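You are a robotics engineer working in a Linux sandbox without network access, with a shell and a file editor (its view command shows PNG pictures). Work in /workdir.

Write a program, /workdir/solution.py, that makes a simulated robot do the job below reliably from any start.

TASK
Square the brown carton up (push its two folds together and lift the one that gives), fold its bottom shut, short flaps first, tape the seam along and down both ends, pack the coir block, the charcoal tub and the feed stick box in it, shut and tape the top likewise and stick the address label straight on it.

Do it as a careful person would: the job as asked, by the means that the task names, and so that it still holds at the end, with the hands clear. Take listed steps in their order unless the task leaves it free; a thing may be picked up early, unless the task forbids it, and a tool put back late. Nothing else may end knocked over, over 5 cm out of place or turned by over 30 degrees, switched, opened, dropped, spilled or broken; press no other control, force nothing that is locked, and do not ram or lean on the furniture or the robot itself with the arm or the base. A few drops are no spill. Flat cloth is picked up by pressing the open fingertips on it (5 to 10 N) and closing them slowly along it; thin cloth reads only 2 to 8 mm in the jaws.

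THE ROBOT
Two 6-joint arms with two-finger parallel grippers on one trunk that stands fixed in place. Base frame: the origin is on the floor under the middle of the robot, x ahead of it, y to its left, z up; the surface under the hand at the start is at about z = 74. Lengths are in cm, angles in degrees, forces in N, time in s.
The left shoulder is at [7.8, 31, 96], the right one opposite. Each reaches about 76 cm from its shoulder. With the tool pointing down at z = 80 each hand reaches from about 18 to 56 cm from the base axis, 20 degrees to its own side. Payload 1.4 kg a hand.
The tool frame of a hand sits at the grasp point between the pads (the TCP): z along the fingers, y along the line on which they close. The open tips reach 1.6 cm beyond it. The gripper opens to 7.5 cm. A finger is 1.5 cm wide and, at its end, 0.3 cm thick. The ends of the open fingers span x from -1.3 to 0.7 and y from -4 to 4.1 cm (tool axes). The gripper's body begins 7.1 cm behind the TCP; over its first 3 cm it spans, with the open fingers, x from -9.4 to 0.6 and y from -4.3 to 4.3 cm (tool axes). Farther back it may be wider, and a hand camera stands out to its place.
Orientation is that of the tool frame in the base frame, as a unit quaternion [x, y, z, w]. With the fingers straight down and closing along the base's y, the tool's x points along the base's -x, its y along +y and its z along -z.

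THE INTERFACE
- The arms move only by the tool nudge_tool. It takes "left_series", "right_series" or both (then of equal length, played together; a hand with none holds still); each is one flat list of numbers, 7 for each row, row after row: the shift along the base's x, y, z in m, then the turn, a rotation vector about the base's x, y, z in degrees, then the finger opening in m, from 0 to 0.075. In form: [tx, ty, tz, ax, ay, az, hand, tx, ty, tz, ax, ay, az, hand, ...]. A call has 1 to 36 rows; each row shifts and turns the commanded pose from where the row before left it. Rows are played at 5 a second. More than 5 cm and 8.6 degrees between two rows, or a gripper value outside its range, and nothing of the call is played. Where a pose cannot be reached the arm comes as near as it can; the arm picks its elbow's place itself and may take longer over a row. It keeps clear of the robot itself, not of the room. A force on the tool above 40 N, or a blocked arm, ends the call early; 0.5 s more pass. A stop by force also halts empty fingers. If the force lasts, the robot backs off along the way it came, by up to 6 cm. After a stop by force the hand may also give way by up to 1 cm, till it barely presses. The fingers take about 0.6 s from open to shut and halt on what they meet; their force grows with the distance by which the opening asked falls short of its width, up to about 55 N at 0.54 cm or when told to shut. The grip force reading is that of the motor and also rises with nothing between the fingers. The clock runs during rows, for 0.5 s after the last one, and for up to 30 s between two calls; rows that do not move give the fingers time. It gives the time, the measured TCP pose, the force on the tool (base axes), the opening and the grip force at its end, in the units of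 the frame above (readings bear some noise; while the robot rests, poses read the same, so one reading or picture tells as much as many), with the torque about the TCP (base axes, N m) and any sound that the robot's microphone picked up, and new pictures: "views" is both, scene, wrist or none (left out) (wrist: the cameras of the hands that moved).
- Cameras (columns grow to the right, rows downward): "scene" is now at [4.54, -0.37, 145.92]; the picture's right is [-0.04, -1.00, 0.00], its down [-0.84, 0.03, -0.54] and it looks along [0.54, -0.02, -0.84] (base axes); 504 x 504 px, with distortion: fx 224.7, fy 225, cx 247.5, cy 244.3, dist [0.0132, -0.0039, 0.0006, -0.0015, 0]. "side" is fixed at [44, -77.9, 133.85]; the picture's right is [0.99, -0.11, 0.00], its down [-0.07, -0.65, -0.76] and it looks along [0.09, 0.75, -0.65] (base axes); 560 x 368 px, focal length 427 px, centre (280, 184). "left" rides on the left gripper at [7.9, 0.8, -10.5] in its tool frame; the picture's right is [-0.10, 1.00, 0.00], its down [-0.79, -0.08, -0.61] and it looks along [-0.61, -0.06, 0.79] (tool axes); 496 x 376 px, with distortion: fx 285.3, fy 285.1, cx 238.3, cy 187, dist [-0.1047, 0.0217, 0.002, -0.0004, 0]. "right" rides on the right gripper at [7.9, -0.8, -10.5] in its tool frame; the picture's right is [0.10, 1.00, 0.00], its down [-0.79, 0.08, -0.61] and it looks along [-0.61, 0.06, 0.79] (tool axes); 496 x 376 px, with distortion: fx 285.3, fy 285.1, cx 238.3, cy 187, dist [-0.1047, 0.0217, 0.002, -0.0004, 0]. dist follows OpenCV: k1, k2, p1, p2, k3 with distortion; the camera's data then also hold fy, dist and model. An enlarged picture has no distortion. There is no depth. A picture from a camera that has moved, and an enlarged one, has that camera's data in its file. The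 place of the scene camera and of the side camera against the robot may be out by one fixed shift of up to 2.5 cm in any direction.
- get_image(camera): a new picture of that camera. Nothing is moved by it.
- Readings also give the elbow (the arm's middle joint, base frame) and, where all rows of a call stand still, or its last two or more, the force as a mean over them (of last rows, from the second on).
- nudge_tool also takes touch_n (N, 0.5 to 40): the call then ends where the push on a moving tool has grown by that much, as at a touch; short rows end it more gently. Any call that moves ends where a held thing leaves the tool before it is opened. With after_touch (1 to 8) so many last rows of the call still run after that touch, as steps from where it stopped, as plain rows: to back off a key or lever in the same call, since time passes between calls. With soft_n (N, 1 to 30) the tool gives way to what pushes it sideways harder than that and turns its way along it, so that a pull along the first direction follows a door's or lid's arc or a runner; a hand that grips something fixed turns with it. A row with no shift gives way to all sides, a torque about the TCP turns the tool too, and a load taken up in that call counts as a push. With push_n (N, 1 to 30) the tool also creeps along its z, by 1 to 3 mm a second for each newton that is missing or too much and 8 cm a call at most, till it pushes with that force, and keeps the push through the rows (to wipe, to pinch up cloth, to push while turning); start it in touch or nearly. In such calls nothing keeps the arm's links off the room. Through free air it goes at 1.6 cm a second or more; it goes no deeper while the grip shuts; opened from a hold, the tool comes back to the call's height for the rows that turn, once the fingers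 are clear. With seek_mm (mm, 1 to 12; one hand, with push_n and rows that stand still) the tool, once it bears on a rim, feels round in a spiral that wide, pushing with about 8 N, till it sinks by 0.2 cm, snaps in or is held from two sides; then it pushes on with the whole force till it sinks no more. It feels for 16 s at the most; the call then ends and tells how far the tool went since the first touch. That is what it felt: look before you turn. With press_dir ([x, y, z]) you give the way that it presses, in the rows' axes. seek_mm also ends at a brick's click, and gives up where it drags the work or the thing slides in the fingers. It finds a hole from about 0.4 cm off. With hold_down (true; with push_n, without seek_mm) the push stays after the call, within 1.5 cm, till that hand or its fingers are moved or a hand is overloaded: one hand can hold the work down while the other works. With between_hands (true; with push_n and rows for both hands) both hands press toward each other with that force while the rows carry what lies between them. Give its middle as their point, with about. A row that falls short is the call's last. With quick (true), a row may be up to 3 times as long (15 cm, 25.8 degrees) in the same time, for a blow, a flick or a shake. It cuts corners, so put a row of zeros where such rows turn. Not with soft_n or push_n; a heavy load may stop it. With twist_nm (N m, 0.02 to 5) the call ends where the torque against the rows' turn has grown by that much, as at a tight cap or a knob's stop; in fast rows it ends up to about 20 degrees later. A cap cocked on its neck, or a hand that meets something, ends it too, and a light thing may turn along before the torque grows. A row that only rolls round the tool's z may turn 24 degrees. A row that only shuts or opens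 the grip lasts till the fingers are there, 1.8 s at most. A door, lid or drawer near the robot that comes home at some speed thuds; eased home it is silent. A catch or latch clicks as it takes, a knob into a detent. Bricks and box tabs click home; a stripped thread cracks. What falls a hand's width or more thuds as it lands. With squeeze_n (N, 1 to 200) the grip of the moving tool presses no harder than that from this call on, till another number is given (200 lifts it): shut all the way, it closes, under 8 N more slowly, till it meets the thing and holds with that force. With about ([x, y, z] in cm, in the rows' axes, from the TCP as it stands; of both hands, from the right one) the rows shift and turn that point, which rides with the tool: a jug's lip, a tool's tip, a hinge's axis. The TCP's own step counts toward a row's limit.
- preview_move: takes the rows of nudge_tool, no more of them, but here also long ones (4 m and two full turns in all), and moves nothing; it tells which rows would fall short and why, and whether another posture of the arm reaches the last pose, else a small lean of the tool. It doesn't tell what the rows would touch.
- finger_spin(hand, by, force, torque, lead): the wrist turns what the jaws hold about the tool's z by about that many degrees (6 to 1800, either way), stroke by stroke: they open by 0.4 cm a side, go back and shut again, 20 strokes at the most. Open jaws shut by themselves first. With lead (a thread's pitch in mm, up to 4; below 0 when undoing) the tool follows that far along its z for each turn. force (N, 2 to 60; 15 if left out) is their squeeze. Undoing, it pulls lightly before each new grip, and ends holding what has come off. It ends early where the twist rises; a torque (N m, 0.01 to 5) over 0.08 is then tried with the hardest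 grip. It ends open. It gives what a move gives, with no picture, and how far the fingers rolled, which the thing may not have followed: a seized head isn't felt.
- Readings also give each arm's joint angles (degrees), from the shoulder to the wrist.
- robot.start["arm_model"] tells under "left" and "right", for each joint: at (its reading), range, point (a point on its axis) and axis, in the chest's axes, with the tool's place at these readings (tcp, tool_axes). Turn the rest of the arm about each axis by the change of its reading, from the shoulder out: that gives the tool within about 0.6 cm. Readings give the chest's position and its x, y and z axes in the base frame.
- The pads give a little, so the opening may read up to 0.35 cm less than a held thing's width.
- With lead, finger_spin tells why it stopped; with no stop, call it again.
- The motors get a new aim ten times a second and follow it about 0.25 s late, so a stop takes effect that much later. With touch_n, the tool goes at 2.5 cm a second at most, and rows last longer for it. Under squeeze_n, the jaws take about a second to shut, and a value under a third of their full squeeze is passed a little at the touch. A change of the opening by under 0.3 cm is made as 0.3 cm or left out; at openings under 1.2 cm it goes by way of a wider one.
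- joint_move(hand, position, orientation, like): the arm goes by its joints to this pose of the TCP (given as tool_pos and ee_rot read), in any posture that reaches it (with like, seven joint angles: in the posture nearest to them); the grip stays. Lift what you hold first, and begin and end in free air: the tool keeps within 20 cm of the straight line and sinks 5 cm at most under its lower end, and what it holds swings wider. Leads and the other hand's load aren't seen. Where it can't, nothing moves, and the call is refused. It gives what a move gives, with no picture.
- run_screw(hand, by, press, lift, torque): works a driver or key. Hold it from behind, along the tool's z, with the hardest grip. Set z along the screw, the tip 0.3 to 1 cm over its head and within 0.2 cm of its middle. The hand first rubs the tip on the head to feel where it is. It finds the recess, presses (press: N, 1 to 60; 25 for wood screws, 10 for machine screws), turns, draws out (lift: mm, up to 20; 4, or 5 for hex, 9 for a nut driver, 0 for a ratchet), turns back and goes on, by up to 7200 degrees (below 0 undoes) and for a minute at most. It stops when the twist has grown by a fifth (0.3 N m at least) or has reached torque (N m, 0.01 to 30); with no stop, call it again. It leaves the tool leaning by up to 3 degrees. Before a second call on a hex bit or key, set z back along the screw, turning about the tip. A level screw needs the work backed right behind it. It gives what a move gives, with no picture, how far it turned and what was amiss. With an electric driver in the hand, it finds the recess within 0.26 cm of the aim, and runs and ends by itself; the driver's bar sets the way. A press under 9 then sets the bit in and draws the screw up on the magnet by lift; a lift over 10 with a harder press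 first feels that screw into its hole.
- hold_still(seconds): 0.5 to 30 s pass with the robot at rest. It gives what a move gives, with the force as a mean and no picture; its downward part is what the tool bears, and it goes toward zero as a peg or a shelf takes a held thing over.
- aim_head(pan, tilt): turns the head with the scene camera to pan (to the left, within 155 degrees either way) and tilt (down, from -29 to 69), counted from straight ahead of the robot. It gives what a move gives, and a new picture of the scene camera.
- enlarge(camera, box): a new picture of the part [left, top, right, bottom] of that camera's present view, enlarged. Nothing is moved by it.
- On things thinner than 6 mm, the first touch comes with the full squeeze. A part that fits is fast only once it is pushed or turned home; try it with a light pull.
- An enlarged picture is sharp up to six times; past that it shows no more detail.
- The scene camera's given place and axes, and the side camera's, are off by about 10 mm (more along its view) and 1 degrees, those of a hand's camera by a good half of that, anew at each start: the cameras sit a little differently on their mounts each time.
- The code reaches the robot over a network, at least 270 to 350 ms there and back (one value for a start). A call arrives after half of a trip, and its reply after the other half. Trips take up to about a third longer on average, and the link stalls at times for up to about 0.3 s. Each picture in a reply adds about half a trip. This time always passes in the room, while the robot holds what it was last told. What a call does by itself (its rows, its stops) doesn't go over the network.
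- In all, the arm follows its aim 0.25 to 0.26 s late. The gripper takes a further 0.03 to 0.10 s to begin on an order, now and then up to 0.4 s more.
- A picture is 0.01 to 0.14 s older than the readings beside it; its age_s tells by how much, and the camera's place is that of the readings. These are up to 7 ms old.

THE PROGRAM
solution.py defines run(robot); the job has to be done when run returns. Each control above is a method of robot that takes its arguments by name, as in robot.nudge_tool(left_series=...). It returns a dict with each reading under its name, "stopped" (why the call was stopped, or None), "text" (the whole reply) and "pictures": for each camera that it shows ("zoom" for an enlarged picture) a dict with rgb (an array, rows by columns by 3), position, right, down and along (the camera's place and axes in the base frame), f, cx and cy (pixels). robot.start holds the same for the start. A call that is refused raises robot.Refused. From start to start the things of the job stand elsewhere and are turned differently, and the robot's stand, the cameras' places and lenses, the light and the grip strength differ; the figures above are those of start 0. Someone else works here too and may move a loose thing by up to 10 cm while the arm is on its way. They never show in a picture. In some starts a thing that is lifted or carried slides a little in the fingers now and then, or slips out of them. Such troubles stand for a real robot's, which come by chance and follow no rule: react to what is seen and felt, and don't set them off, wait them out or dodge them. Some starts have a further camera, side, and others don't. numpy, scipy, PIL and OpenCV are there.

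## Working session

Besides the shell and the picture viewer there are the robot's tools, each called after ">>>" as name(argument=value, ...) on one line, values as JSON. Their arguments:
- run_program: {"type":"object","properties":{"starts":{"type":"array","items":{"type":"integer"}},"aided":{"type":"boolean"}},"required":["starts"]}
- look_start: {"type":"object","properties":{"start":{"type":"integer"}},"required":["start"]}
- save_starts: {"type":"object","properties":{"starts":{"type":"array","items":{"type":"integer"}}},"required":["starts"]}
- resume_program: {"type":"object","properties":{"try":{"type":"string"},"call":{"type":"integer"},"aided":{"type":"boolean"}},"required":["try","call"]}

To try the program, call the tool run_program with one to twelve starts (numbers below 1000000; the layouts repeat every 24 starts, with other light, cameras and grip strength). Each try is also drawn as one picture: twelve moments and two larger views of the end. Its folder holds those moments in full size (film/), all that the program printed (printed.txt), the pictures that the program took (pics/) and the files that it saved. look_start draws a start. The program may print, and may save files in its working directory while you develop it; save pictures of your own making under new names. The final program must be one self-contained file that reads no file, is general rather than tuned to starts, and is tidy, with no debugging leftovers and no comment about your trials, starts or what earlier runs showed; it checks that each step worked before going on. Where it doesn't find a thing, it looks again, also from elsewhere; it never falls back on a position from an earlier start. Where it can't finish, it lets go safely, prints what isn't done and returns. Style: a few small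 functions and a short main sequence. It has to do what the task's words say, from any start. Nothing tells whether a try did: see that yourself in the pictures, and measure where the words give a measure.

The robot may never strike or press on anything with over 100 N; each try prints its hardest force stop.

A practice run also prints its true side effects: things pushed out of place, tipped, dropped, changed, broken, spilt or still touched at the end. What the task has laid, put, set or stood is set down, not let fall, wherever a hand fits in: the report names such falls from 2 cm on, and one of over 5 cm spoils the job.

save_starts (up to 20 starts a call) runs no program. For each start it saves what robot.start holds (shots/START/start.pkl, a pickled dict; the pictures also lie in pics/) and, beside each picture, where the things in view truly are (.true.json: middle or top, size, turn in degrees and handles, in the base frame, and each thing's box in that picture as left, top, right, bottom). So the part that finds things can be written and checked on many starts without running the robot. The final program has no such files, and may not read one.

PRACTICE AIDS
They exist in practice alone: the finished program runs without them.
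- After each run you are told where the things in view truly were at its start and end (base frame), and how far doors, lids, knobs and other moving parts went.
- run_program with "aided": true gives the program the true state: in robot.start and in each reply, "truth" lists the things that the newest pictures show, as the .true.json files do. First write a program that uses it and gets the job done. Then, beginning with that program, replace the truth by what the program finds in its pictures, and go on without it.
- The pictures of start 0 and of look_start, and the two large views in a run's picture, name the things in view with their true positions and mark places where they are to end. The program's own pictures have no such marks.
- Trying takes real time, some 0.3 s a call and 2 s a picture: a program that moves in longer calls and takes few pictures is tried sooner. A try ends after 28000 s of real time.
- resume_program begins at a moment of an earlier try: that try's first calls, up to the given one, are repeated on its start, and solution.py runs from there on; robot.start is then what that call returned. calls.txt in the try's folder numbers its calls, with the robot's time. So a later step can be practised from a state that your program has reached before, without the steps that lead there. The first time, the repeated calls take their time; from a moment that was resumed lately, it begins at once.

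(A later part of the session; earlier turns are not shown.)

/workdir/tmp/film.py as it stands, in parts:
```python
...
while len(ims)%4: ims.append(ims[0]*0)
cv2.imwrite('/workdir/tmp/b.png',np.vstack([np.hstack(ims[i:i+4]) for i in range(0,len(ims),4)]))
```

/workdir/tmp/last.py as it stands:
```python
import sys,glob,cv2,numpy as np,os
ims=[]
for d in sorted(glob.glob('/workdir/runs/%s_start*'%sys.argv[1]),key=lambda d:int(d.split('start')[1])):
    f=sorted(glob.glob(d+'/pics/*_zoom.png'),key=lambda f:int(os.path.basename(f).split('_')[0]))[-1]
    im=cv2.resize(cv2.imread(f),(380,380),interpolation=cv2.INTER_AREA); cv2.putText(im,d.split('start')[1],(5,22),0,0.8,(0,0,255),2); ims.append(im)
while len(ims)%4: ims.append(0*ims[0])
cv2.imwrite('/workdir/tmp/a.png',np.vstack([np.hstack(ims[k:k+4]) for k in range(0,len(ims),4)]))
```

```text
truly, at the end (base frame, cm): brown carton middle [50.7, -20.4, 79.2], turned -61.0 degrees; coir block middle [48.5, -22.5, 76.5], turned -63.0 degrees; brown carton inside top [44.0, -24.1, 74.8], turned -61.0 degrees; charcoal tub middle [42.7, -24.0, 77.1], turned 155.0 degrees; feed stick box middle [46.0, -30.9, 76.2], turned 119.0 degrees; address label middle [46.7, -22.7, 84.5], turned -150.0 degrees; green tape gun middle [48.6, -59.2, 76.9], turned 21.0 degrees; brown carton back wall middle [37.6, -28.3, 79.2], turned to 92.4 degrees (shut 90.0, open 0.0); brown carton back top flap middle [40.9, -26.4, 84.3], turned to 90.2 degrees (shut 90.0, open 0.0); brown carton right top flap middle [47.6, -30.9, 83.9], turned to 90.0 degrees (shut 90.0, open 0.0); brown carton right wall middle [49.5, -34.1, 79.2], turned to 87.6 degrees (shut 90.0, open 0.0); brown carton back bottom flap middle [40.9, -26.4, 74.2], turned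 to 90.0 degrees (shut 90.0, open 0.0); brown carton right bottom flap middle [47.6, -30.9, 74.5], turned to 89.7 degrees (shut 90.0, open 0.0)
truly, parts that move: brown carton left bottom flap turns from 90 (shut) to 0 (open) degrees: 0 at the start, 0 to 149 on the way, 89.7 at the end; brown carton front bottom flap turns from 90 (shut) to 0 (open) degrees: 0 at the start, -2.3 to 90.3 on the way, 90 at the end; brown carton left wall turns from 90 (shut) to 0 (open) degrees: 2 at the start, 2 to 135 on the way, 87.6 at the end; brown carton left top flap turns from 90 (shut) to 0 (open) degrees: 0 at the start, 0 to 148.9 on the way, 90.2 at the end; brown carton front top flap turns from 90 (shut) to 0 (open) degrees: 0 at the start, -1.3 to 90.4 on the way, 90.3 at the end; brown carton back bottom flap turns from 90 (shut) to 0 (open) degrees: 0 at the start, -19 to 90.4 on the way, 90 at the end; brown carton back wall turns from 90 (shut) to 0 (open) degrees: 178 at the start, 45 to 178 on the way, 92.4 at the end; brown carton right bottom flap turns from 90 (shut) to 0 (open) degrees: -0 at the start, -0.9 to 150.8 on the way, 89.7 at the end
Trouble: a move was stopped in row 5 (right hand): the held thing left the tool.
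The parcel is packed, taped and labelled.

start 178: the program ran to its end; ended at 2013 s after 612 calls; force stops 0; side effects: none; picture: runs/097_start178/film.png
truly, at the start (base frame, cm): coir block middle [34.0, 3.0, 75.8], turned -2.0 degrees; brown carton inside top [33.7, -12.4, 81.8], turned -97.0 degrees; charcoal tub middle [32.6, 13.3, 76.8], turned -83.0 degrees; feed stick box middle [46.1, 5.8, 75.5], turned -90.0 degrees; address label middle [55.9, 6.2, 81.5], turned -116.0 degrees; brown carton back wall middle [36.2, -27.8, 75.1], turned to 178.0 degrees (shut 90.0, open 0.0); brown carton back bottom flap middle [27.4, -26.7, 75.1], turned to 0.0 degrees (shut 90.0, open 0.0); brown carton front bottom flap middle [29.3, -11.9, 74.2], turned to 0.0 degrees (shut 90.0, open 0.0); brown carton left wall middle [38.5, -9.5, 74.8], turned to 2.0 degrees (shut 90.0, open 0.0); brown carton left bottom flap middle [30.1, -8.4, 74.8], turned to 0.0 degrees (shut 90.0, open 0.0); brown carton back top flap middle [45.0, -28.9, 75.1], turned to 0.0 degrees (shut 90.0, open 0.0); brown carton front top flap middle [46.9, -14.1, 74.2], turned to 0.0 degrees (shut 90.0, open 0.0); brown carton left top flap middle [46.9, -10.5, 74.8], turned to 0.0 degrees (shut 90.0, open 0.0); green tape gun middle [45.7, -46.8, 76.9], turned 6.0 degrees; label feeder middle [58.2, 5.0, 77.7], turned -116.0 degrees
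truly, at the end (base frame, cm): brown carton middle [50.5, -20.6, 79.2], turned -61.0 degrees; coir block middle [48.2, -22.8, 76.5], turned -64.0 degrees; brown carton inside top [43.8, -24.3, 74.8], turned -61.0 degrees; charcoal tub middle [42.1, -24.5, 77.1], turned -87.0 degrees; feed stick box middle [45.6, -31.0, 76.2], turned -60.0 degrees; address label middle [46.1, -23.1, 84.5], turned -150.0 degrees; green tape gun middle [44.9, -47.1, 76.9], turned 7.0 degrees; brown carton back wall middle [37.4, -28.7, 79.2], turned to 92.5 degrees (shut 90.0, open 0.0); brown carton back top flap middle [40.7, -26.8, 84.3], turned to 90.2 degrees (shut 90.0, open 0.0); brown carton right top flap middle [47.4, -31.1, 83.9], turned to 90.0 degrees (shut 90.0, open 0.0); brown carton right wall middle [49.4, -34.4, 79.2], turned to 87.5 degrees (shut 90.0, open 0.0); brown carton back bottom flap middle [40.7, -26.8, 74.2], turned to 90.0 degrees (shut 90.0, open 0.0)
truly, parts that move: brown carton back wall turns from 90 (shut) to 0 (open) degrees: 178 at the start, 45 to 178 on the way, 92.5 at the end; brown carton back bottom flap turns from 90 (shut) to 0 (open) degrees: 0 at the start, -17 to 90.4 on the way, 90 at the end; brown carton front bottom flap turns from 90 (shut) to 0 (open) degrees: 0 at the start, -7.1 to 90.3 on the way, 90 at the end; brown carton left wall turns from 90 (shut) to 0 (open) degrees: 2 at the start, 2 to 135 on the way, 87.5 at the end; brown carton left bottom flap turns from 90 (shut) to 0 (open) degrees: 0 at the start, 0 to 148.2 on the way, 89.7 at the end; brown carton back top flap turns from 90 (shut) to 0 (open) degrees: 0 at the start, -3 to 90.3 on the way, 90.2 at the end; brown carton front top flap turns from 90 (shut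) to 0 (open) degrees: 0 at the start, -4.7 to 90.4 on the way, 90.3 at the end; brown carton left top flap turns from 90 (shut) to 0 (open) degrees: 0 at the start, 0 to 150.6 on the way, 91.3 at the end
Trouble: the left hand felt nothing where it should have.
The parcel is packed, taped and labelled.

start 179: the program ran to its end; ended at 2661 s after 750 calls; force stops 0; side effects: none; picture: runs/097_start179/film.png
truly, at the start (base frame, cm): coir block middle [40.1, -0.9, 75.8], turned -3.0 degrees; brown carton inside top [32.9, -19.4, 81.8], turned -81.0 degrees; charcoal tub middle [29.0, 4.2, 76.8], turned -21.0 degrees; feed stick box middle [41.3, 8.9, 75.5], turned -36.0 degrees; address label middle [56.0, 2.8, 81.5], turned -110.0 degrees; brown carton front bottom flap middle [28.5, -20.1, 74.2], turned to 0.0 degrees (shut 90.0, open 0.0); brown carton left bottom flap middle [28.4, -16.6, 74.8], turned to 0.0 degrees (shut 90.0, open 0.0); brown carton left wall middle [36.7, -15.2, 74.8], turned to 2.0 degrees (shut 90.0, open 0.0); brown carton back bottom flap middle [30.9, -34.9, 75.1], turned to 0.0 degrees (shut 90.0, open 0.0); brown carton back wall middle [39.7, -33.5, 75.1], turned to 178.0 degrees (shut 90.0, open 0.0); brown carton front top flap middle [46.1, -17.3, 74.2], turned to 0.0 degrees (shut 90.0, open 0.0); brown carton left top flap middle [45.1, -13.9, 74.8], turned to 0.0 degrees (shut 90.0, open 0.0); brown carton back top flap middle [48.5, -32.1, 75.1], turned to 0.0 degrees (shut 90.0, open 0.0); label feeder middle [58.5, 1.9, 77.7], turned -110.0 degrees; green tape gun middle [45.2, -59.7, 76.9], turned 5.0 degrees
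truly, at the end (base frame, cm): brown carton middle [50.2, -19.6, 79.2], turned -58.0 degrees; coir block middle [48.3, -22.5, 76.5], turned 120.0 degrees; brown carton inside top [43.7, -23.8, 74.8], turned -58.0 degrees; charcoal tub middle [41.9, -24.0, 77.1], turned -32.0 degrees; feed stick box middle [44.9, -30.1, 76.2], turned 117.0 degrees; address label middle [44.3, -22.8, 84.5], turned -147.0 degrees; green tape gun middle [44.8, -60.4, 76.9], turned 4.0 degrees; brown carton back wall middle [37.2, -27.9, 79.2], turned to 90.2 degrees (shut 90.0, open 0.0); brown carton back top flap middle [40.5, -25.8, 84.3], turned to 90.2 degrees (shut 90.0, open 0.0); brown carton right top flap middle [47.7, -30.0, 83.9], turned to 90.0 degrees (shut 90.0, open 0.0); brown carton right wall middle [49.7, -33.2, 79.2], turned to 89.8 degrees (shut 90.0, open 0.0); brown carton back bottom flap middle [40.5, -25.8, 74.2], turned to 90.0 degrees (shut 90.0, open 0.0)
truly, parts that move: brown carton front bottom flap turns from 90 (shut) to 0 (open) degrees: 0 at the start, -13.3 to 90.4 on the way, 90 at the end; brown carton left bottom flap turns from 90 (shut) to 0 (open) degrees: 0 at the start, -0.5 to 148.5 on the way, 89.7 at the end; brown carton left wall turns from 90 (shut) to 0 (open) degrees: 2 at the start, 2 to 135 on the way, 89.8 at the end; brown carton back bottom flap turns from 90 (shut) to 0 (open) degrees: 0 at the start, -17.1 to 90.4 on the way, 90 at the end; brown carton back wall turns from 90 (shut) to 0 (open) degrees: 178 at the start, 45 to 178 on the way, 90.2 at the end; brown carton front top flap turns from 90 (shut) to 0 (open) degrees: 0 at the start, -8.6 to 90.3 on the way, 90.3 at the end; brown carton left top flap turns from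 90 (shut) to 0 (open) degrees: 0 at the start, 0 to 143.6 on the way, 90 at the end; brown carton back top flap turns from 90 (shut) to 0 (open) degrees: 0 at the start, -1.5 to 90.3 on the way, 90.2 at the end
Trouble: a short flap stands too high.
Trouble: the hand met something on its way to the feed stick box.
Trouble: the hand met something on its way to the feed stick box.
Trouble: a short flap stands too high.
The parcel is packed, taped and labelled.

start 180: the program ran to its end; ended at 1971 s after 598 calls; force stops 0; side effects: none; picture: runs/097_start180/film.png
truly, at the start (base frame, cm): brown carton middle [49.6, -8.8, 74.2], turned -120.0 degrees; coir block middle [37.0, 11.8, 75.8], turned -161.0 degrees; brown carton inside top [45.7, -6.6, 81.8], turned -120.0 degrees; charcoal tub middle [35.7, 21.2, 76.8], turned -146.0 degrees; feed stick box middle [49.6, 18.5, 75.5], turned 111.0 degrees; address label middle [61.0, 14.3, 81.5], turned -111.0 degrees; brown carton back bottom flap middle [34.5, -17.4, 75.1], turned to 0.0 degrees (shut 90.0, open 0.0); brown carton right bottom flap middle [33.1, -20.7, 74.4], turned to -0.0 degrees (shut 90.0, open 0.0); brown carton left bottom flap middle [44.0, -1.5, 74.8], turned to 0.0 degrees (shut 90.0, open 0.0); brown carton front bottom flap middle [41.9, -4.4, 74.2], turned to 0.0 degrees (shut 90.0, open 0.0); brown carton back wall middle [42.2, -21.8, 75.1], turned to 178.0 degrees (shut 90.0, open 0.0); brown carton right wall middle [40.4, -24.9, 74.4], turned to 2.0 degrees (shut 90.0, open 0.0); label feeder middle [63.4, 13.4, 77.7], turned -111.0 degrees; brown carton left wall middle [51.3, -5.7, 74.8], turned to 2.0 degrees (shut 90.0, open 0.0); brown carton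 back top flap middle [49.9, -26.2, 75.1], turned to 0.0 degrees (shut 90.0, open 0.0); brown carton right top flap middle [47.8, -29.1, 74.4], turned to -0.0 degrees (shut 90.0, open 0.0)
truly, at the end (base frame, cm): brown carton middle [49.8, -16.1, 79.2], turned -59.0 degrees; coir block middle [47.5, -17.9, 76.5], turned 120.0 degrees; brown carton inside top [43.2, -20.0, 74.8], turned -59.0 degrees; charcoal tub middle [41.9, -20.0, 77.1], turned -167.0 degrees; feed stick box middle [45.1, -26.3, 76.2], turned 120.0 degrees; address label middle [45.7, -18.7, 84.5], turned -149.0 degrees; green tape gun middle [49.9, -45.5, 76.9], turned 14.0 degrees; brown carton back wall middle [36.9, -24.5, 79.2], turned to 92.6 degrees (shut 90.0, open 0.0); brown carton back top flap middle [40.2, -22.6, 84.3], turned to 90.2 degrees (shut 90.0, open 0.0); brown carton right top flap middle [47.0, -26.7, 83.9], turned to 90.0 degrees (shut 90.0, open 0.0); brown carton right wall middle [49.0, -30.0, 79.2], turned to 87.4 degrees (shut 90.0, open 0.0)
truly, parts that move: brown carton back bottom flap turns from 90 (shut) to 0 (open) degrees: 0 at the start, -15.7 to 90.3 on the way, 90 at the end; brown carton right bottom flap turns from 90 (shut) to 0 (open) degrees: -0 at the start, -1 to 148 on the way, 89.7 at the end; brown carton left bottom flap turns from 90 (shut) to 0 (open) degrees: 0 at the start, -0.4 to 149.2 on the way, 89.7 at the end; brown carton front bottom flap turns from 90 (shut) to 0 (open) degrees: 0 at the start, -6.1 to 90.4 on the way, 90 at the end; brown carton back wall turns from 90 (shut) to 0 (open) degrees: 178 at the start, 45 to 178 on the way, 92.6 at the end; brown carton right wall turns from 90 (shut) to 0 (open) degrees: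 2 at the start, 2 to 135 on the way, 87.4 at the end; brown carton left wall turns from 90 (shut) to 0 (open) degrees: 2 at the start, 2 to 135 on the way, 87.4 at the end; brown carton back top flap turns from 90 (shut) to 0 (open) degrees: 0 at the start, -1.8 to 90.3 on the way, 90.2 at the end
The parcel is packed, taped and labelled.

start 181: the program ran to its end; ended at 2097 s after 634 calls; force stops 1, the hardest at 40 N; side effects: none; picture: runs/097_start181/film.png
truly, at the start (base frame, cm): coir block middle [27.7, 9.2, 75.8], turned -64.0 degrees; brown carton inside top [25.0, -18.1, 81.8], turned -80.0 degrees; charcoal tub middle [43.9, 0.4, 76.8], turned 34.0 degrees; feed stick box middle [40.2, 11.3, 75.5], turned 119.0 degrees; address label middle [53.6, 7.9, 81.5], turned -96.0 degrees; brown carton back wall middle [31.9, -32.2, 75.1], turned to 178.0 degrees (shut 90.0, open 0.0); brown carton left wall middle [28.8, -13.9, 74.8], turned to 2.0 degrees (shut 90.0, open 0.0); brown carton back top flap middle [40.7, -30.7, 75.1], turned to 0.0 degrees (shut 90.0, open 0.0); brown carton back bottom flap middle [23.1, -33.6, 75.1], turned to 0.0 degrees (shut 90.0, open 0.0); brown carton front top flap middle [38.2, -15.9, 74.2], turned to 0.0 degrees (shut 90.0, open 0.0); brown carton right wall middle [32.5, -35.6, 74.4], turned to 2.0 degrees (shut 90.0, open 0.0); brown carton front bottom flap middle [20.7, -18.8, 74.2], turned to 0.0 degrees (shut 90.0, open 0.0); brown carton left top flap middle [37.2, -12.5, 74.8], turned to 0.0 degrees (shut 90.0, open 0.0); brown carton left bottom flap middle [20.5, -15.3, 74.8], turned to 0.0 degrees (shut 90.0, open 0.0); brown carton right top flap middle [40.9,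 -34.2, 74.4], turned to -0.0 degrees (shut 90.0, open 0.0); brown carton right bottom flap middle [24.1, -37.0, 74.4], turned to -0.0 degrees (shut 90.0, open 0.0)
truly, at the end (base frame, cm): brown carton middle [50.5, -15.4, 79.2], turned -59.0 degrees; coir block middle [48.0, -17.0, 76.5], turned 119.0 degrees; brown carton inside top [43.9, -19.4, 74.8], turned -59.0 degrees; charcoal tub middle [42.1, -19.3, 77.3], turned -179.0 degrees; feed stick box middle [45.8, -25.9, 76.2], turned 121.0 degrees; address label middle [46.3, -18.3, 84.5], turned -148.0 degrees; green tape gun middle [39.4, -52.7, 76.9], turned -3.0 degrees; brown carton back wall middle [37.6, -23.9, 79.2], turned to 92.5 degrees (shut 90.0, open 0.0); brown carton back top flap middle [40.9, -21.9, 84.3], turned to 90.2 degrees (shut 90.0, open 0.0); brown carton right top flap middle [47.7, -26.0, 83.9], turned to 90.0 degrees (shut 90.0, open 0.0)
truly, parts that move: brown carton back wall turns from 90 (shut) to 0 (open) degrees: 178 at the start, 45 to 178 on the way, 92.5 at the end; brown carton left wall turns from 90 (shut) to 0 (open) degrees: 2 at the start, 2 to 135 on the way, 87.5 at the end; brown carton back top flap turns from 90 (shut) to 0 (open) degrees: 0 at the start, -2.6 to 90.3 on the way, 90.2 at the end; brown carton back bottom flap turns from 90 (shut) to 0 (open) degrees: 0 at the start, -18.1 to 90.3 on the way, 90 at the end; brown carton front top flap turns from 90 (shut) to 0 (open) degrees: 0 at the start, -0.9 to 90.3 on the way, 90.3 at the end; brown carton right wall turns from 90 (shut) to 0 (open) degrees: 2 at the start, 2 to 135 on the way, 87.5 at the end; brown carton front bottom flap turns from 90 (shut) to 0 (open) degrees: 0 at the start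, -2.8 to 90.4 on the way, 90 at the end; brown carton left top flap turns from 90 (shut) to 0 (open) degrees: 0 at the start, -1.3 to 147.6 on the way, 90 at the end
Trouble: a move was stopped in row 7 (right hand): the held thing left the tool.
The parcel is packed, taped and labelled.

start 182: the program ran to its end; ended at 2033 s after 595 calls; force stops 0; side effects: none; picture: runs/097_start182/film.png
truly, at the start (base frame, cm): brown carton middle [38.9, -15.9, 74.2], turned -70.0 degrees; coir block middle [31.7, 2.8, 75.8], turned 160.0 degrees; brown carton inside top [34.7, -17.4, 81.8], turned -70.0 degrees; charcoal tub middle [32.5, 16.0, 76.8], turned 10.0 degrees; feed stick box middle [45.1, 11.5, 75.5], turned -94.0 degrees; address label middle [57.8, 9.7, 81.5], turned -88.0 degrees; brown carton front bottom flap middle [30.6, -18.9, 74.2], turned to 0.0 degrees (shut 90.0, open 0.0); brown carton back bottom flap middle [35.7, -33.0, 75.1], turned to 0.0 degrees (shut 90.0, open 0.0); brown carton left bottom flap middle [29.7, -15.5, 74.8], turned to 0.0 degrees (shut 90.0, open 0.0); brown carton back wall middle [44.0, -30.0, 75.1], turned to 178.0 degrees (shut 90.0, open 0.0); brown carton left wall middle [37.7, -12.6, 74.8], turned to 2.0 degrees (shut 90.0, open 0.0); brown carton right bottom flap middle [37.3, -36.2, 74.4], turned to -0.0 degrees (shut 90.0, open 0.0); brown carton right wall middle [45.3, -33.3, 74.4], turned to 2.0 degrees (shut 90.0, open 0.0); brown carton front top flap middle [47.2, -12.8, 74.2], turned to 0.0 degrees (shut 90.0, open 0.0); brown carton back top flap middle [52.4, -26.9, 75.1], turned to 0.0 degrees (shut 90.0, open 0.0); brown carton left top flap middle [45.7, -9.7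, 74.8], turned to 0.0 degrees (shut 90.0, open 0.0)
truly, at the end (base frame, cm): brown carton middle [49.5, -16.5, 79.2], turned -57.0 degrees; coir block middle [47.6, -18.7, 76.5], turned 123.0 degrees; brown carton inside top [43.1, -20.8, 74.8], turned -57.0 degrees; charcoal tub middle [41.5, -20.8, 77.1], turned 138.0 degrees; feed stick box middle [45.4, -27.0, 76.2], turned -57.0 degrees; address label middle [45.5, -18.8, 84.5], turned -146.0 degrees; green tape gun middle [44.5, -52.2, 76.9], turned 7.0 degrees; brown carton back wall middle [36.9, -25.3, 79.2], turned to 91.7 degrees (shut 90.0, open 0.0); brown carton back top flap middle [40.1, -23.2, 84.3], turned to 90.2 degrees (shut 90.0, open 0.0); brown carton right top flap middle [47.2, -27.1, 83.9], turned to 90.0 degrees (shut 90.0, open 0.0)
truly, parts that move: brown carton front bottom flap turns from 90 (shut) to 0 (open) degrees: 0 at the start, -2.7 to 90.3 on the way, 90 at the end; brown carton back bottom flap turns from 90 (shut) to 0 (open) degrees: 0 at the start, -19.4 to 90.4 on the way, 90 at the end; brown carton left bottom flap turns from 90 (shut) to 0 (open) degrees: 0 at the start, 0 to 149.5 on the way, 89.7 at the end; brown carton back wall turns from 90 (shut) to 0 (open) degrees: 178 at the start, 45 to 178 on the way, 91.7 at the end; brown carton left wall turns from 90 (shut) to 0 (open) degrees: 2 at the start, 2 to 135 on the way, 88.3 at the end; brown carton right bottom flap turns from 90 (shut) to 0 (open) degrees: -0 at the start, -0.7 to 149.6 on the way, 89.7 at the end; brown carton right wall turns from 90 (shut) to 0 (open) degrees: 2 at the start, 2 to 135 on the way, 88.3 at the end; brown carton front top flap turns from 90 (shut) to 0 (open) degrees: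 0 at the start, -0.3 to 90.3 on the way, 90.3 at the end
The parcel is packed, taped and labelled.

start 184: the program ran to its end; ended at 2058 s after 615 calls; force stops 0; side effects: none; picture: runs/097_start184/film.png
truly, at the start (base frame, cm): brown carton middle [48.8, -16.0, 74.2], turned -80.0 degrees; coir block middle [46.0, 2.6, 75.8], turned 176.0 degrees; brown carton inside top [44.4, -16.8, 81.8], turned -80.0 degrees; charcoal tub middle [43.9, 12.5, 76.8], turned 49.0 degrees; feed stick box middle [56.4, 12.0, 75.5], turned 99.0 degrees; address label middle [66.7, 5.4, 81.5], turned -97.0 degrees; brown carton left bottom flap middle [39.8, -14.1, 74.8], turned to 0.0 degrees (shut 90.0, open 0.0); brown carton front bottom flap middle [40.1, -17.6, 74.2], turned to 0.0 degrees (shut 90.0, open 0.0); brown carton left wall middle [48.2, -12.5, 74.8], turned to 2.0 degrees (shut 90.0, open 0.0); brown carton back bottom flap middle [42.8, -32.3, 75.1], turned to 0.0 degrees (shut 90.0, open 0.0); brown carton back wall middle [51.5, -30.7, 75.1], turned to 178.0 degrees (shut 90.0, open 0.0); brown carton left top flap middle [56.5, -11.0, 74.8], turned to 0.0 degrees (shut 90.0, open 0.0); brown carton front top flap middle [57.6, -14.4, 74.2], turned to 0.0 degrees (shut 90.0, open 0.0); brown carton back top flap middle [60.3, -29.1, 75.1], turned to 0.0 degrees (shut 90.0, open 0.0); green tape gun middle [54.7, -48.6, 76.9], turned 19.0 degrees
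truly, at the end (base frame, cm): brown carton middle [53.8, -15.8, 79.2], turned -57.0 degrees; coir block middle [51.3, -18.0, 76.5], turned 121.0 degrees; brown carton inside top [47.4, -20.0, 74.8], turned -57.0 degrees; charcoal tub middle [45.8, -20.2, 77.1], turned 172.0 degrees; feed stick box middle [49.4, -26.2, 76.2], turned 122.0 degrees; address label middle [49.1, -18.7, 84.5], turned -147.0 degrees
truly, parts that move: brown carton left bottom flap turns from 90 (shut) to 0 (open) degrees: 0 at the start, 0 to 149.5 on the way, 89.7 at the end; brown carton front bottom flap turns from 90 (shut) to 0 (open) degrees: 0 at the start, -2.3 to 90.4 on the way, 90 at the end; brown carton left wall turns from 90 (shut) to 0 (open) degrees: 2 at the start, 2 to 135 on the way, 87.6 at the end; brown carton back bottom flap turns from 90 (shut) to 0 (open) degrees: 0 at the start, -17.8 to 90.4 on the way, 90 at the end; brown carton back wall turns from 90 (shut) to 0 (open) degrees: 178 at the start, 45 to 178 on the way, 92.4 at the end; brown carton left top flap turns from 90 (shut) to 0 (open) degrees: 0 at the start, 0 to 145.7 on the way, 90 at the end; brown carton front top flap turns from 90 (shut) to 0 (open) degrees: 0 at the start, -1.1 to 90.3 on the way, 90.3 at the end; brown carton back top flap turns from 90 (shut) to 0 (open) degrees: 0 at the start, -3.7 to 90.3 on the way, 90.2 at the end
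The parcel is packed, taped and labelled.

start 185: the program ran to its end; ended at 1291 s after 420 calls; force stops 0; side effects: none; picture: runs/097_start185/film.png
truly, at the start (base frame, cm): brown carton middle [33.4, -8.2, 74.2], turned -115.0 degrees; coir block middle [24.4, 11.3, 75.8], turned -155.0 degrees; brown carton inside top [29.4, -6.3, 81.8], turned -115.0 degrees; charcoal tub middle [22.7, 22.4, 76.8], turned -88.0 degrees; feed stick box middle [34.4, 12.4, 75.5], turned 88.0 degrees; address label middle [44.6, 15.0, 81.5], turned -68.0 degrees; label feeder middle [47.0, 15.9, 77.7], turned -68.0 degrees; brown carton front bottom flap middle [25.4, -4.4, 74.2], turned to 0.0 degrees (shut 90.0, open 0.0); brown carton left bottom flap middle [27.3, -1.4, 74.8], turned to 0.0 degrees (shut 90.0, open 0.0); brown carton left wall middle [34.9, -5.0, 74.8], turned to 2.0 degrees (shut 90.0, open 0.0); brown carton back bottom flap middle [19.0, -18.0, 75.1], turned to 0.0 degrees (shut 90.0, open 0.0); brown carton back wall middle [27.1, -21.8, 75.1], turned to 178.0 degrees (shut 90.0, open 0.0); brown carton right wall middle [25.6, -25.0, 74.4], turned to 2.0 degrees (shut 90.0, open 0.0); brown carton left top flap middle [42.6, -8.6, 74.8], turned to 0.0 degrees (shut 90.0, open 0.0); brown carton front top flap middle [41.5, -12.0, 74.2], turned to 0.0 degrees (shut 90.0, open 0.0); brown carton back top flap middle [35.1, -25.5, 75.1], turned to 0.0 degrees (shut 90.0, open 0.0)
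truly, at the end (base frame, cm): brown carton middle [50.0, -17.2, 79.2], turned -67.0 degrees; coir block middle [19.8, 12.2, 75.8], turned 102.0 degrees; brown carton inside top [42.9, -20.2, 74.8], turned -67.0 degrees; charcoal tub middle [22.7, 22.4, 76.8], turned -88.0 degrees; feed stick box middle [34.4, 12.4, 75.5], turned 88.0 degrees; address label middle [44.6, 15.0, 81.5], turned -68.0 degrees; green tape gun middle [31.7, -44.4, 76.9], turned 13.0 degrees; brown carton back top flap middle [36.2, -23.8, 88.1], turned to 1.2 degrees (shut 90.0, open 0.0); brown carton right top flap middle [47.4, -30.8, 87.7], turned to -0.0 degrees (shut 90.0, open 0.0); brown carton back wall middle [36.1, -23.8, 79.2], turned to 92.6 degrees (shut 90.0, open 0.0); label feeder middle [47.0, 15.9, 77.7], turned -68.0 degrees; brown carton right wall middle [47.4, -30.8, 79.2], turned to 87.4 degrees (shut 90.0, open 0.0)
truly, parts that move: brown carton front bottom flap turns from 90 (shut) to 0 (open) degrees: 0 at the start, -4.9 to 90.3 on the way, 90.2 at the end; brown carton left bottom flap turns from 90 (shut) to 0 (open) degrees: 0 at the start, 0 to 145.9 on the way, 90 at the end; brown carton left wall turns from 90 (shut) to 0 (open) degrees: 2 at the start, 2 to 135 on the way, 87.4 at the end; brown carton back bottom flap turns from 90 (shut) to 0 (open) degrees: 0 at the start, -16.6 to 90.4 on the way, 90.3 at the end; brown carton back wall turns from 90 (shut) to 0 (open) degrees: 178 at the start, 45 to 178 on the way, 92.6 at the end; brown carton right wall turns from 90 (shut) to 0 (open) degrees: 2 at the start, 2 to 135 on the way, 87.4 at the end; brown carton left top flap turns from 90 (shut) to 0 (open) degrees: 0 at the start, 0 to 0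 on the way, 0 at the end; brown carton front top flap turns from 90 (shut) to 0 (open) degrees: 0 at the start, 0 to 3.1 on the way, 1.3 at the end
Trouble: the coir block was not under the hand.
Trouble: found no way to lay the coir block flat.
Trouble: found no way to lay the coir block flat.
Trouble: found no way to lay the coir block flat.
Trouble: found no way to lay the coir block flat.
Trouble: found no way to lay the coir block flat.
Trouble: found no way to lay the coir block flat.
Trouble: found no way to lay the coir block flat.
Trouble: found no way to lay the coir block flat.
Not done: pack the coir block; pack the feed stick box; pack the charcoal tub; fold the top's short flaps; fold the top's long flaps; tape the top; put the tape gun back; lay the label on; press the label on.

start 191: the program ran to its end; ended at 2253 s after 664 calls; force stops 0; side effects: none; picture: runs/097_start191/film.png
truly, at the start (base frame, cm): coir block middle [48.5, -7.2, 75.8], turned 0.0 degrees; brown carton inside top [48.6, -24.4, 81.8], turned -86.0 degrees; charcoal tub middle [40.3, 1.4, 76.8], turned -80.0 degrees; feed stick box middle [53.8, 1.9, 75.5], turned -166.0 degrees; address label middle [66.6, -2.1, 81.5], turned -86.0 degrees; brown carton left bottom flap middle [44.3, -21.2, 74.8], turned to 0.0 degrees (shut 90.0, open 0.0); brown carton front bottom flap middle [44.2, -24.7, 74.2], turned to 0.0 degrees (shut 90.0, open 0.0); brown carton left wall middle [52.8, -20.5, 74.8], turned to 2.0 degrees (shut 90.0, open 0.0); brown carton back bottom flap middle [45.4, -39.7, 75.1], turned to 0.0 degrees (shut 90.0, open 0.0); brown carton right bottom flap middle [46.1, -43.1, 74.4], turned to -0.0 degrees (shut 90.0,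 open 0.0); brown carton back wall middle [54.2, -39.0, 75.1], turned to 178.0 degrees (shut 90.0, open 0.0); brown carton left top flap middle [61.3, -19.9, 74.8], turned to 0.0 degrees (shut 90.0, open 0.0); brown carton front top flap middle [61.9, -23.3, 74.2], turned to 0.0 degrees (shut 90.0, open 0.0)
truly, at the end (base frame, cm): brown carton middle [55.0, -21.0, 79.2], turned -58.0 degrees; coir block middle [53.6, -23.9, 76.4], turned -58.0 degrees; brown carton inside top [48.6, -25.1, 74.8], turned -58.0 degrees; charcoal tub middle [47.4, -25.4, 77.1], turned 79.0 degrees; feed stick box middle [50.9, -31.5, 76.2], turned -60.0 degrees; address label middle [51.2, -23.6, 84.5], turned -147.0 degrees; brown carton back wall middle [42.1, -29.2, 79.2], turned to 90.1 degrees (shut 90.0, open 0.0); brown carton back top flap middle [45.3, -27.2, 84.3], turned to 90.3 degrees (shut 90.0, open 0.0); brown carton right top flap middle [52.5, -31.4, 83.9], turned to 90.0 degrees (shut 90.0, open 0.0); green tape gun middle [56.3, -60.5, 76.9], turned -6.0 degrees
truly, parts that move: brown carton left bottom flap turns from 90 (shut) to 0 (open) degrees: 0 at the start, -0.4 to 147.7 on the way, 89.7 at the end; brown carton front bottom flap turns from 90 (shut) to 0 (open) degrees: 0 at the start, -3.5 to 90.4 on the way, 90 at the end; brown carton left wall turns from 90 (shut) to 0 (open) degrees: 2 at the start, 2 to 135 on the way, 89.9 at the end; brown carton back bottom flap turns from 90 (shut) to 0 (open) degrees: 0 at the start, -16.6 to 90.3 on the way, 90 at the end; brown carton right bottom flap turns from 90 (shut) to 0 (open) degrees: -0 at the start, -0 to 149.2 on the way, 89.7 at the end; brown carton back wall turns from 90 (shut) to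 0 (open) degrees: 178 at the start, 45 to 178 on the way, 90.1 at the end; brown carton left top flap turns from 90 (shut) to 0 (open) degrees: 0 at the start, 0 to 150 on the way, 91 at the end; brown carton front top flap turns from 90 (shut) to 0 (open) degrees: 0 at the start, -2.4 to 90.4 on the way, 90.3 at the end
The parcel is packed, taped and labelled.
```

```bash
cd /workdir && cmp solution.py old/final_097.py && echo same && timeout 60 python tmp/last.py 097; ls -la tmp/a.png
```

```text
same
-rw-r--r-- 1 agent agent 2180763 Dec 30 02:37 tmp/a.png
```

View /workdir/tmp/a.png

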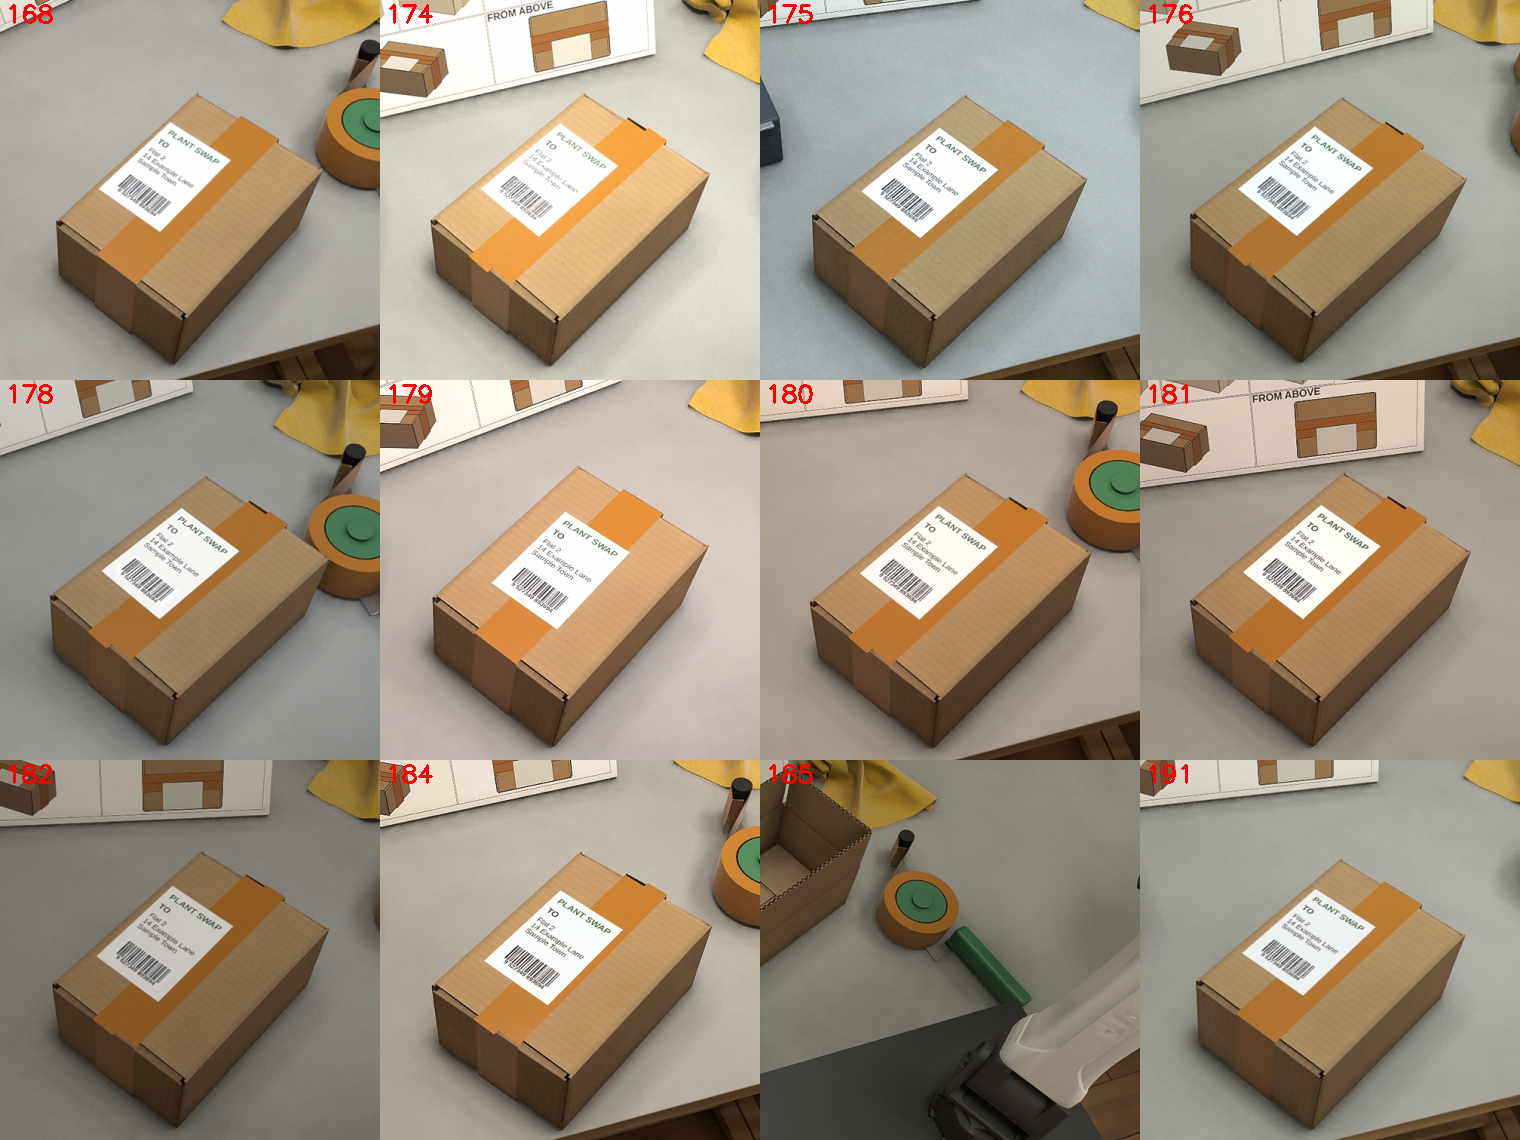

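```bash
cd /workdir && cat tmp/last.py; ls -d */ ; ls -d tries/097* runs/097* 2>/dev/null | head -20
```

```text
import sys,glob,cv2,numpy as np,os
ims=[]
for d in sorted(glob.glob('/workdir/runs/%s_start*'%sys.argv[1]),key=lambda d:int(d.split('start')[1])):
    f=sorted(glob.glob(d+'/pics/*_zoom.png'),key=lambda f:int(os.path.basename(f).split('_')[0]))[-1]
    im=cv2.resize(cv2.imread(f),(380,380),interpolation=cv2.INTER_AREA); cv2.putText(im,d.split('start')[1],(5,22),0,0.8,(0,0,255),2); ims.append(im)
while len(ims)%4: ims.append(0*ims[0])
cv2.imwrite('/workdir/tmp/a.png',np.vstack([np.hstack(ims[k:k+4]) for k in range(0,len(ims),4)]))
old/
pics/
runs/
shots/
src/
start0/
tmp/
runs/097_start168
runs/097_start174
runs/097_start175
runs/097_start176
runs/097_start178
runs/097_start179
runs/097_start180
runs/097_start181
runs/097_start182
runs/097_start184
runs/097_start185
runs/097_start191
```

```bash
cd /workdir && ls runs/097_start174 runs/097_start174/film; ls runs/097_start174/pics | tail -12; for s in 168 174 175 176 178 179 180 181 182 184 185 191; do echo "== $s"; tail -8 runs/097_start$s/printed.txt | cut -c1-200; done
```

```text
runs/097_start174:
calls.txt
film
film.png
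pics
printed.txt
solution.py

runs/097_start174/film:
00_0s.png
01_51s.png
02_101s.png
03_173s.png
04_276s.png
05_473s.png
06_692s.png
07_964s.png
08_1187s.png
09_1467s.png
10_1724s.png
11_2029s.png
640_zoom.json
640_zoom.png
646_zoom.json
646_zoom.png
655_zoom.json
655_zoom.png
658_zoom.json
658_zoom.png
659_zoom.json
659_zoom.png
672_zoom.json
672_zoom.png
== 168
Trouble: the charcoal tub was not under the hand.
The parcel is packed, taped and labelled.
== 174
Trouble: found no way to fold a flap.
Trouble: found no way to fold a flap.
The parcel is packed, taped and labelled.
== 175
Trouble: the feed stick box was not under the hand.
Trouble: a move was stopped in row 1 (right hand): the held thing left the tool.
The parcel is packed, taped and labelled.
== 176
Trouble: a move was stopped in row 5 (right hand): the held thing left the tool.
The parcel is packed, taped and labelled.
== 178
Trouble: the left hand felt nothing where it should have.
The parcel is packed, taped and labelled.
== 179
Trouble: a short flap stands too high.
Trouble: the hand met something on its way to the feed stick box.
Trouble: the hand met something on its way to the feed stick box.
Trouble: a short flap stands too high.
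The parcel is packed, taped and labelled.
== 180
The parcel is packed, taped and labelled.
== 181
Trouble: a move was stopped in row 7 (right hand): the held thing left the tool.
The parcel is packed, taped and labelled.
== 182
The parcel is packed, taped and labelled.
== 184
The parcel is packed, taped and labelled.
== 185
Trouble: found no way to lay the coir block flat.
Trouble: found no way to lay the coir block flat.
Trouble: found no way to lay the coir block flat.
Trouble: found no way to lay the coir block flat.
Trouble: found no way to lay the coir block flat.
Trouble: found no way to lay the coir block flat.
Trouble: found no way to lay the coir block flat.
Not done: pack the coir block; pack the feed stick box; pack the charcoal tub; fold the top's short flaps; fold the top's long flaps; tape the top; put the tape gun back; lay the label on; press the l
== 191
The parcel is packed, taped and labelled.
```

```bash
cd /workdir && python - <<'E'
import glob,cv2,numpy as np,os
im=cv2.imread('runs/097_start174/film.png'); print(im.shape)
ims=[]
for d in sorted(glob.glob('/workdir/runs/097_start*'),key=lambda d:int(d.split('start')[1])):
    im=cv2.imread(d+'/film.png')
    h,w=im.shape[:2]
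    im=im[int(h*0.55):]
    im=cv2.resize(im,(900,int(im.shape[0]*900/w)),interpolation=cv2.INTER_AREA)
    cv2.putText(im,d.split('start')[1],(5,22),0,0.8,(0,0,255),2); ims.append(im)
H=min(i.shape[0] for i in ims); ims=[i[-H:] for i in ims]
cv2.imwrite('tmp/b.png',np.vstack([np.hstack(ims[k:k+2]) for k in range(0,12,2)]))
ims=[]
for d in sorted(glob.glob('/workdir/runs/097_start*'),key=lambda d:int(d.split('start')[1])):
    if '185' in d: continue
    fs=sorted(glob.glob(d+'/pics/*.png'),key=lambda f:int(os.path.basename(f).split('_')[0]))
    print(d,[os.path.basename(f) for f in fs[-12:]])
E
```

```text
(1000, 1280, 3)
/workdir/runs/097_start168 ['649_zoom.png', '651_zoom.png', '653_right.png', '662_zoom.png', '663_zoom.png', '664_zoom.png', '667_zoom.png', '672_zoom.png', '681_zoom.png', '684_zoom.png', '685_zoom.png', '698_zoom.png']
/workdir/runs/097_start174 ['623_zoom.png', '624_zoom.png', '626_right.png', '635_zoom.png', '636_zoom.png', '637_zoom.png', '640_zoom.png', '646_zoom.png', '655_zoom.png', '658_zoom.png', '659_zoom.png', '672_zoom.png']
/workdir/runs/097_start175 ['688_zoom.png', '689_zoom.png', '691_right.png', '701_zoom.png', '702_zoom.png', '703_zoom.png', '705_zoom.png', '710_zoom.png', '719_zoom.png', '722_zoom.png', '723_zoom.png', '736_zoom.png']
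/workdir/runs/097_start176 ['628_zoom.png', '630_right.png', '632_right.png', '641_zoom.png', '642_zoom.png', '643_zoom.png', '646_zoom.png', '651_zoom.png', '660_zoom.png', '663_zoom.png', '664_zoom.png', '677_zoom.png']
/workdir/runs/097_start178 ['627_zoom.png', '628_zoom.png', '630_right.png', '639_zoom.png', '640_zoom.png', '641_zoom.png', '644_zoom.png', '649_zoom.png', '659_zoom.png', '662_zoom.png', '663_zoom.png', '675_zoom.png']
/workdir/runs/097_start179 ['771_right.png', '780_zoom.png', '781_zoom.png', '782_zoom.png', '785_zoom.png', '790_zoom.png', '799_zoom.png', '802_zoom.png', '803_zoom.png', '804_zoom.png', '805_zoom.png', '818_zoom.png']
/workdir/runs/097_start180 ['611_zoom.png', '612_zoom.png', '614_right.png', '623_zoom.png', '624_zoom.png', '625_zoom.png', '628_zoom.png', '633_zoom.png', '643_zoom.png', '646_zoom.png', '647_zoom.png', '659_zoom.png']
/workdir/runs/097_start181 ['649_zoom.png', '650_zoom.png', '652_right.png', '662_zoom.png', '663_zoom.png', '664_zoom.png', '667_zoom.png', '672_zoom.png', '681_zoom.png', '684_zoom.png', '685_zoom.png', '698_zoom.png']
/workdir/runs/097_start182 ['608_zoom.png', '609_zoom.png', '611_right.png', '620_zoom.png', '621_zoom.png', '622_zoom.png', '625_zoom.png', '630_zoom.png', '640_zoom.png', '643_zoom.png', '644_zoom.png', '656_zoom.png']
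/workdir/runs/097_start184 ['629_zoom.png', '631_right.png', '633_right.png', '641_zoom.png', '642_zoom.png', '643_zoom.png', '646_zoom.png', '651_zoom.png', '661_zoom.png', '664_zoom.png', '665_zoom.png', '677_zoom.png']
/workdir/runs/097_start191 ['682_zoom.png', '683_zoom.png', '685_right.png', '694_zoom.png', '695_zoom.png', '696_zoom.png', '699_zoom.png', '704_zoom.png', '714_zoom.png', '718_zoom.png', '719_zoom.png', '730_zoom.png']
```

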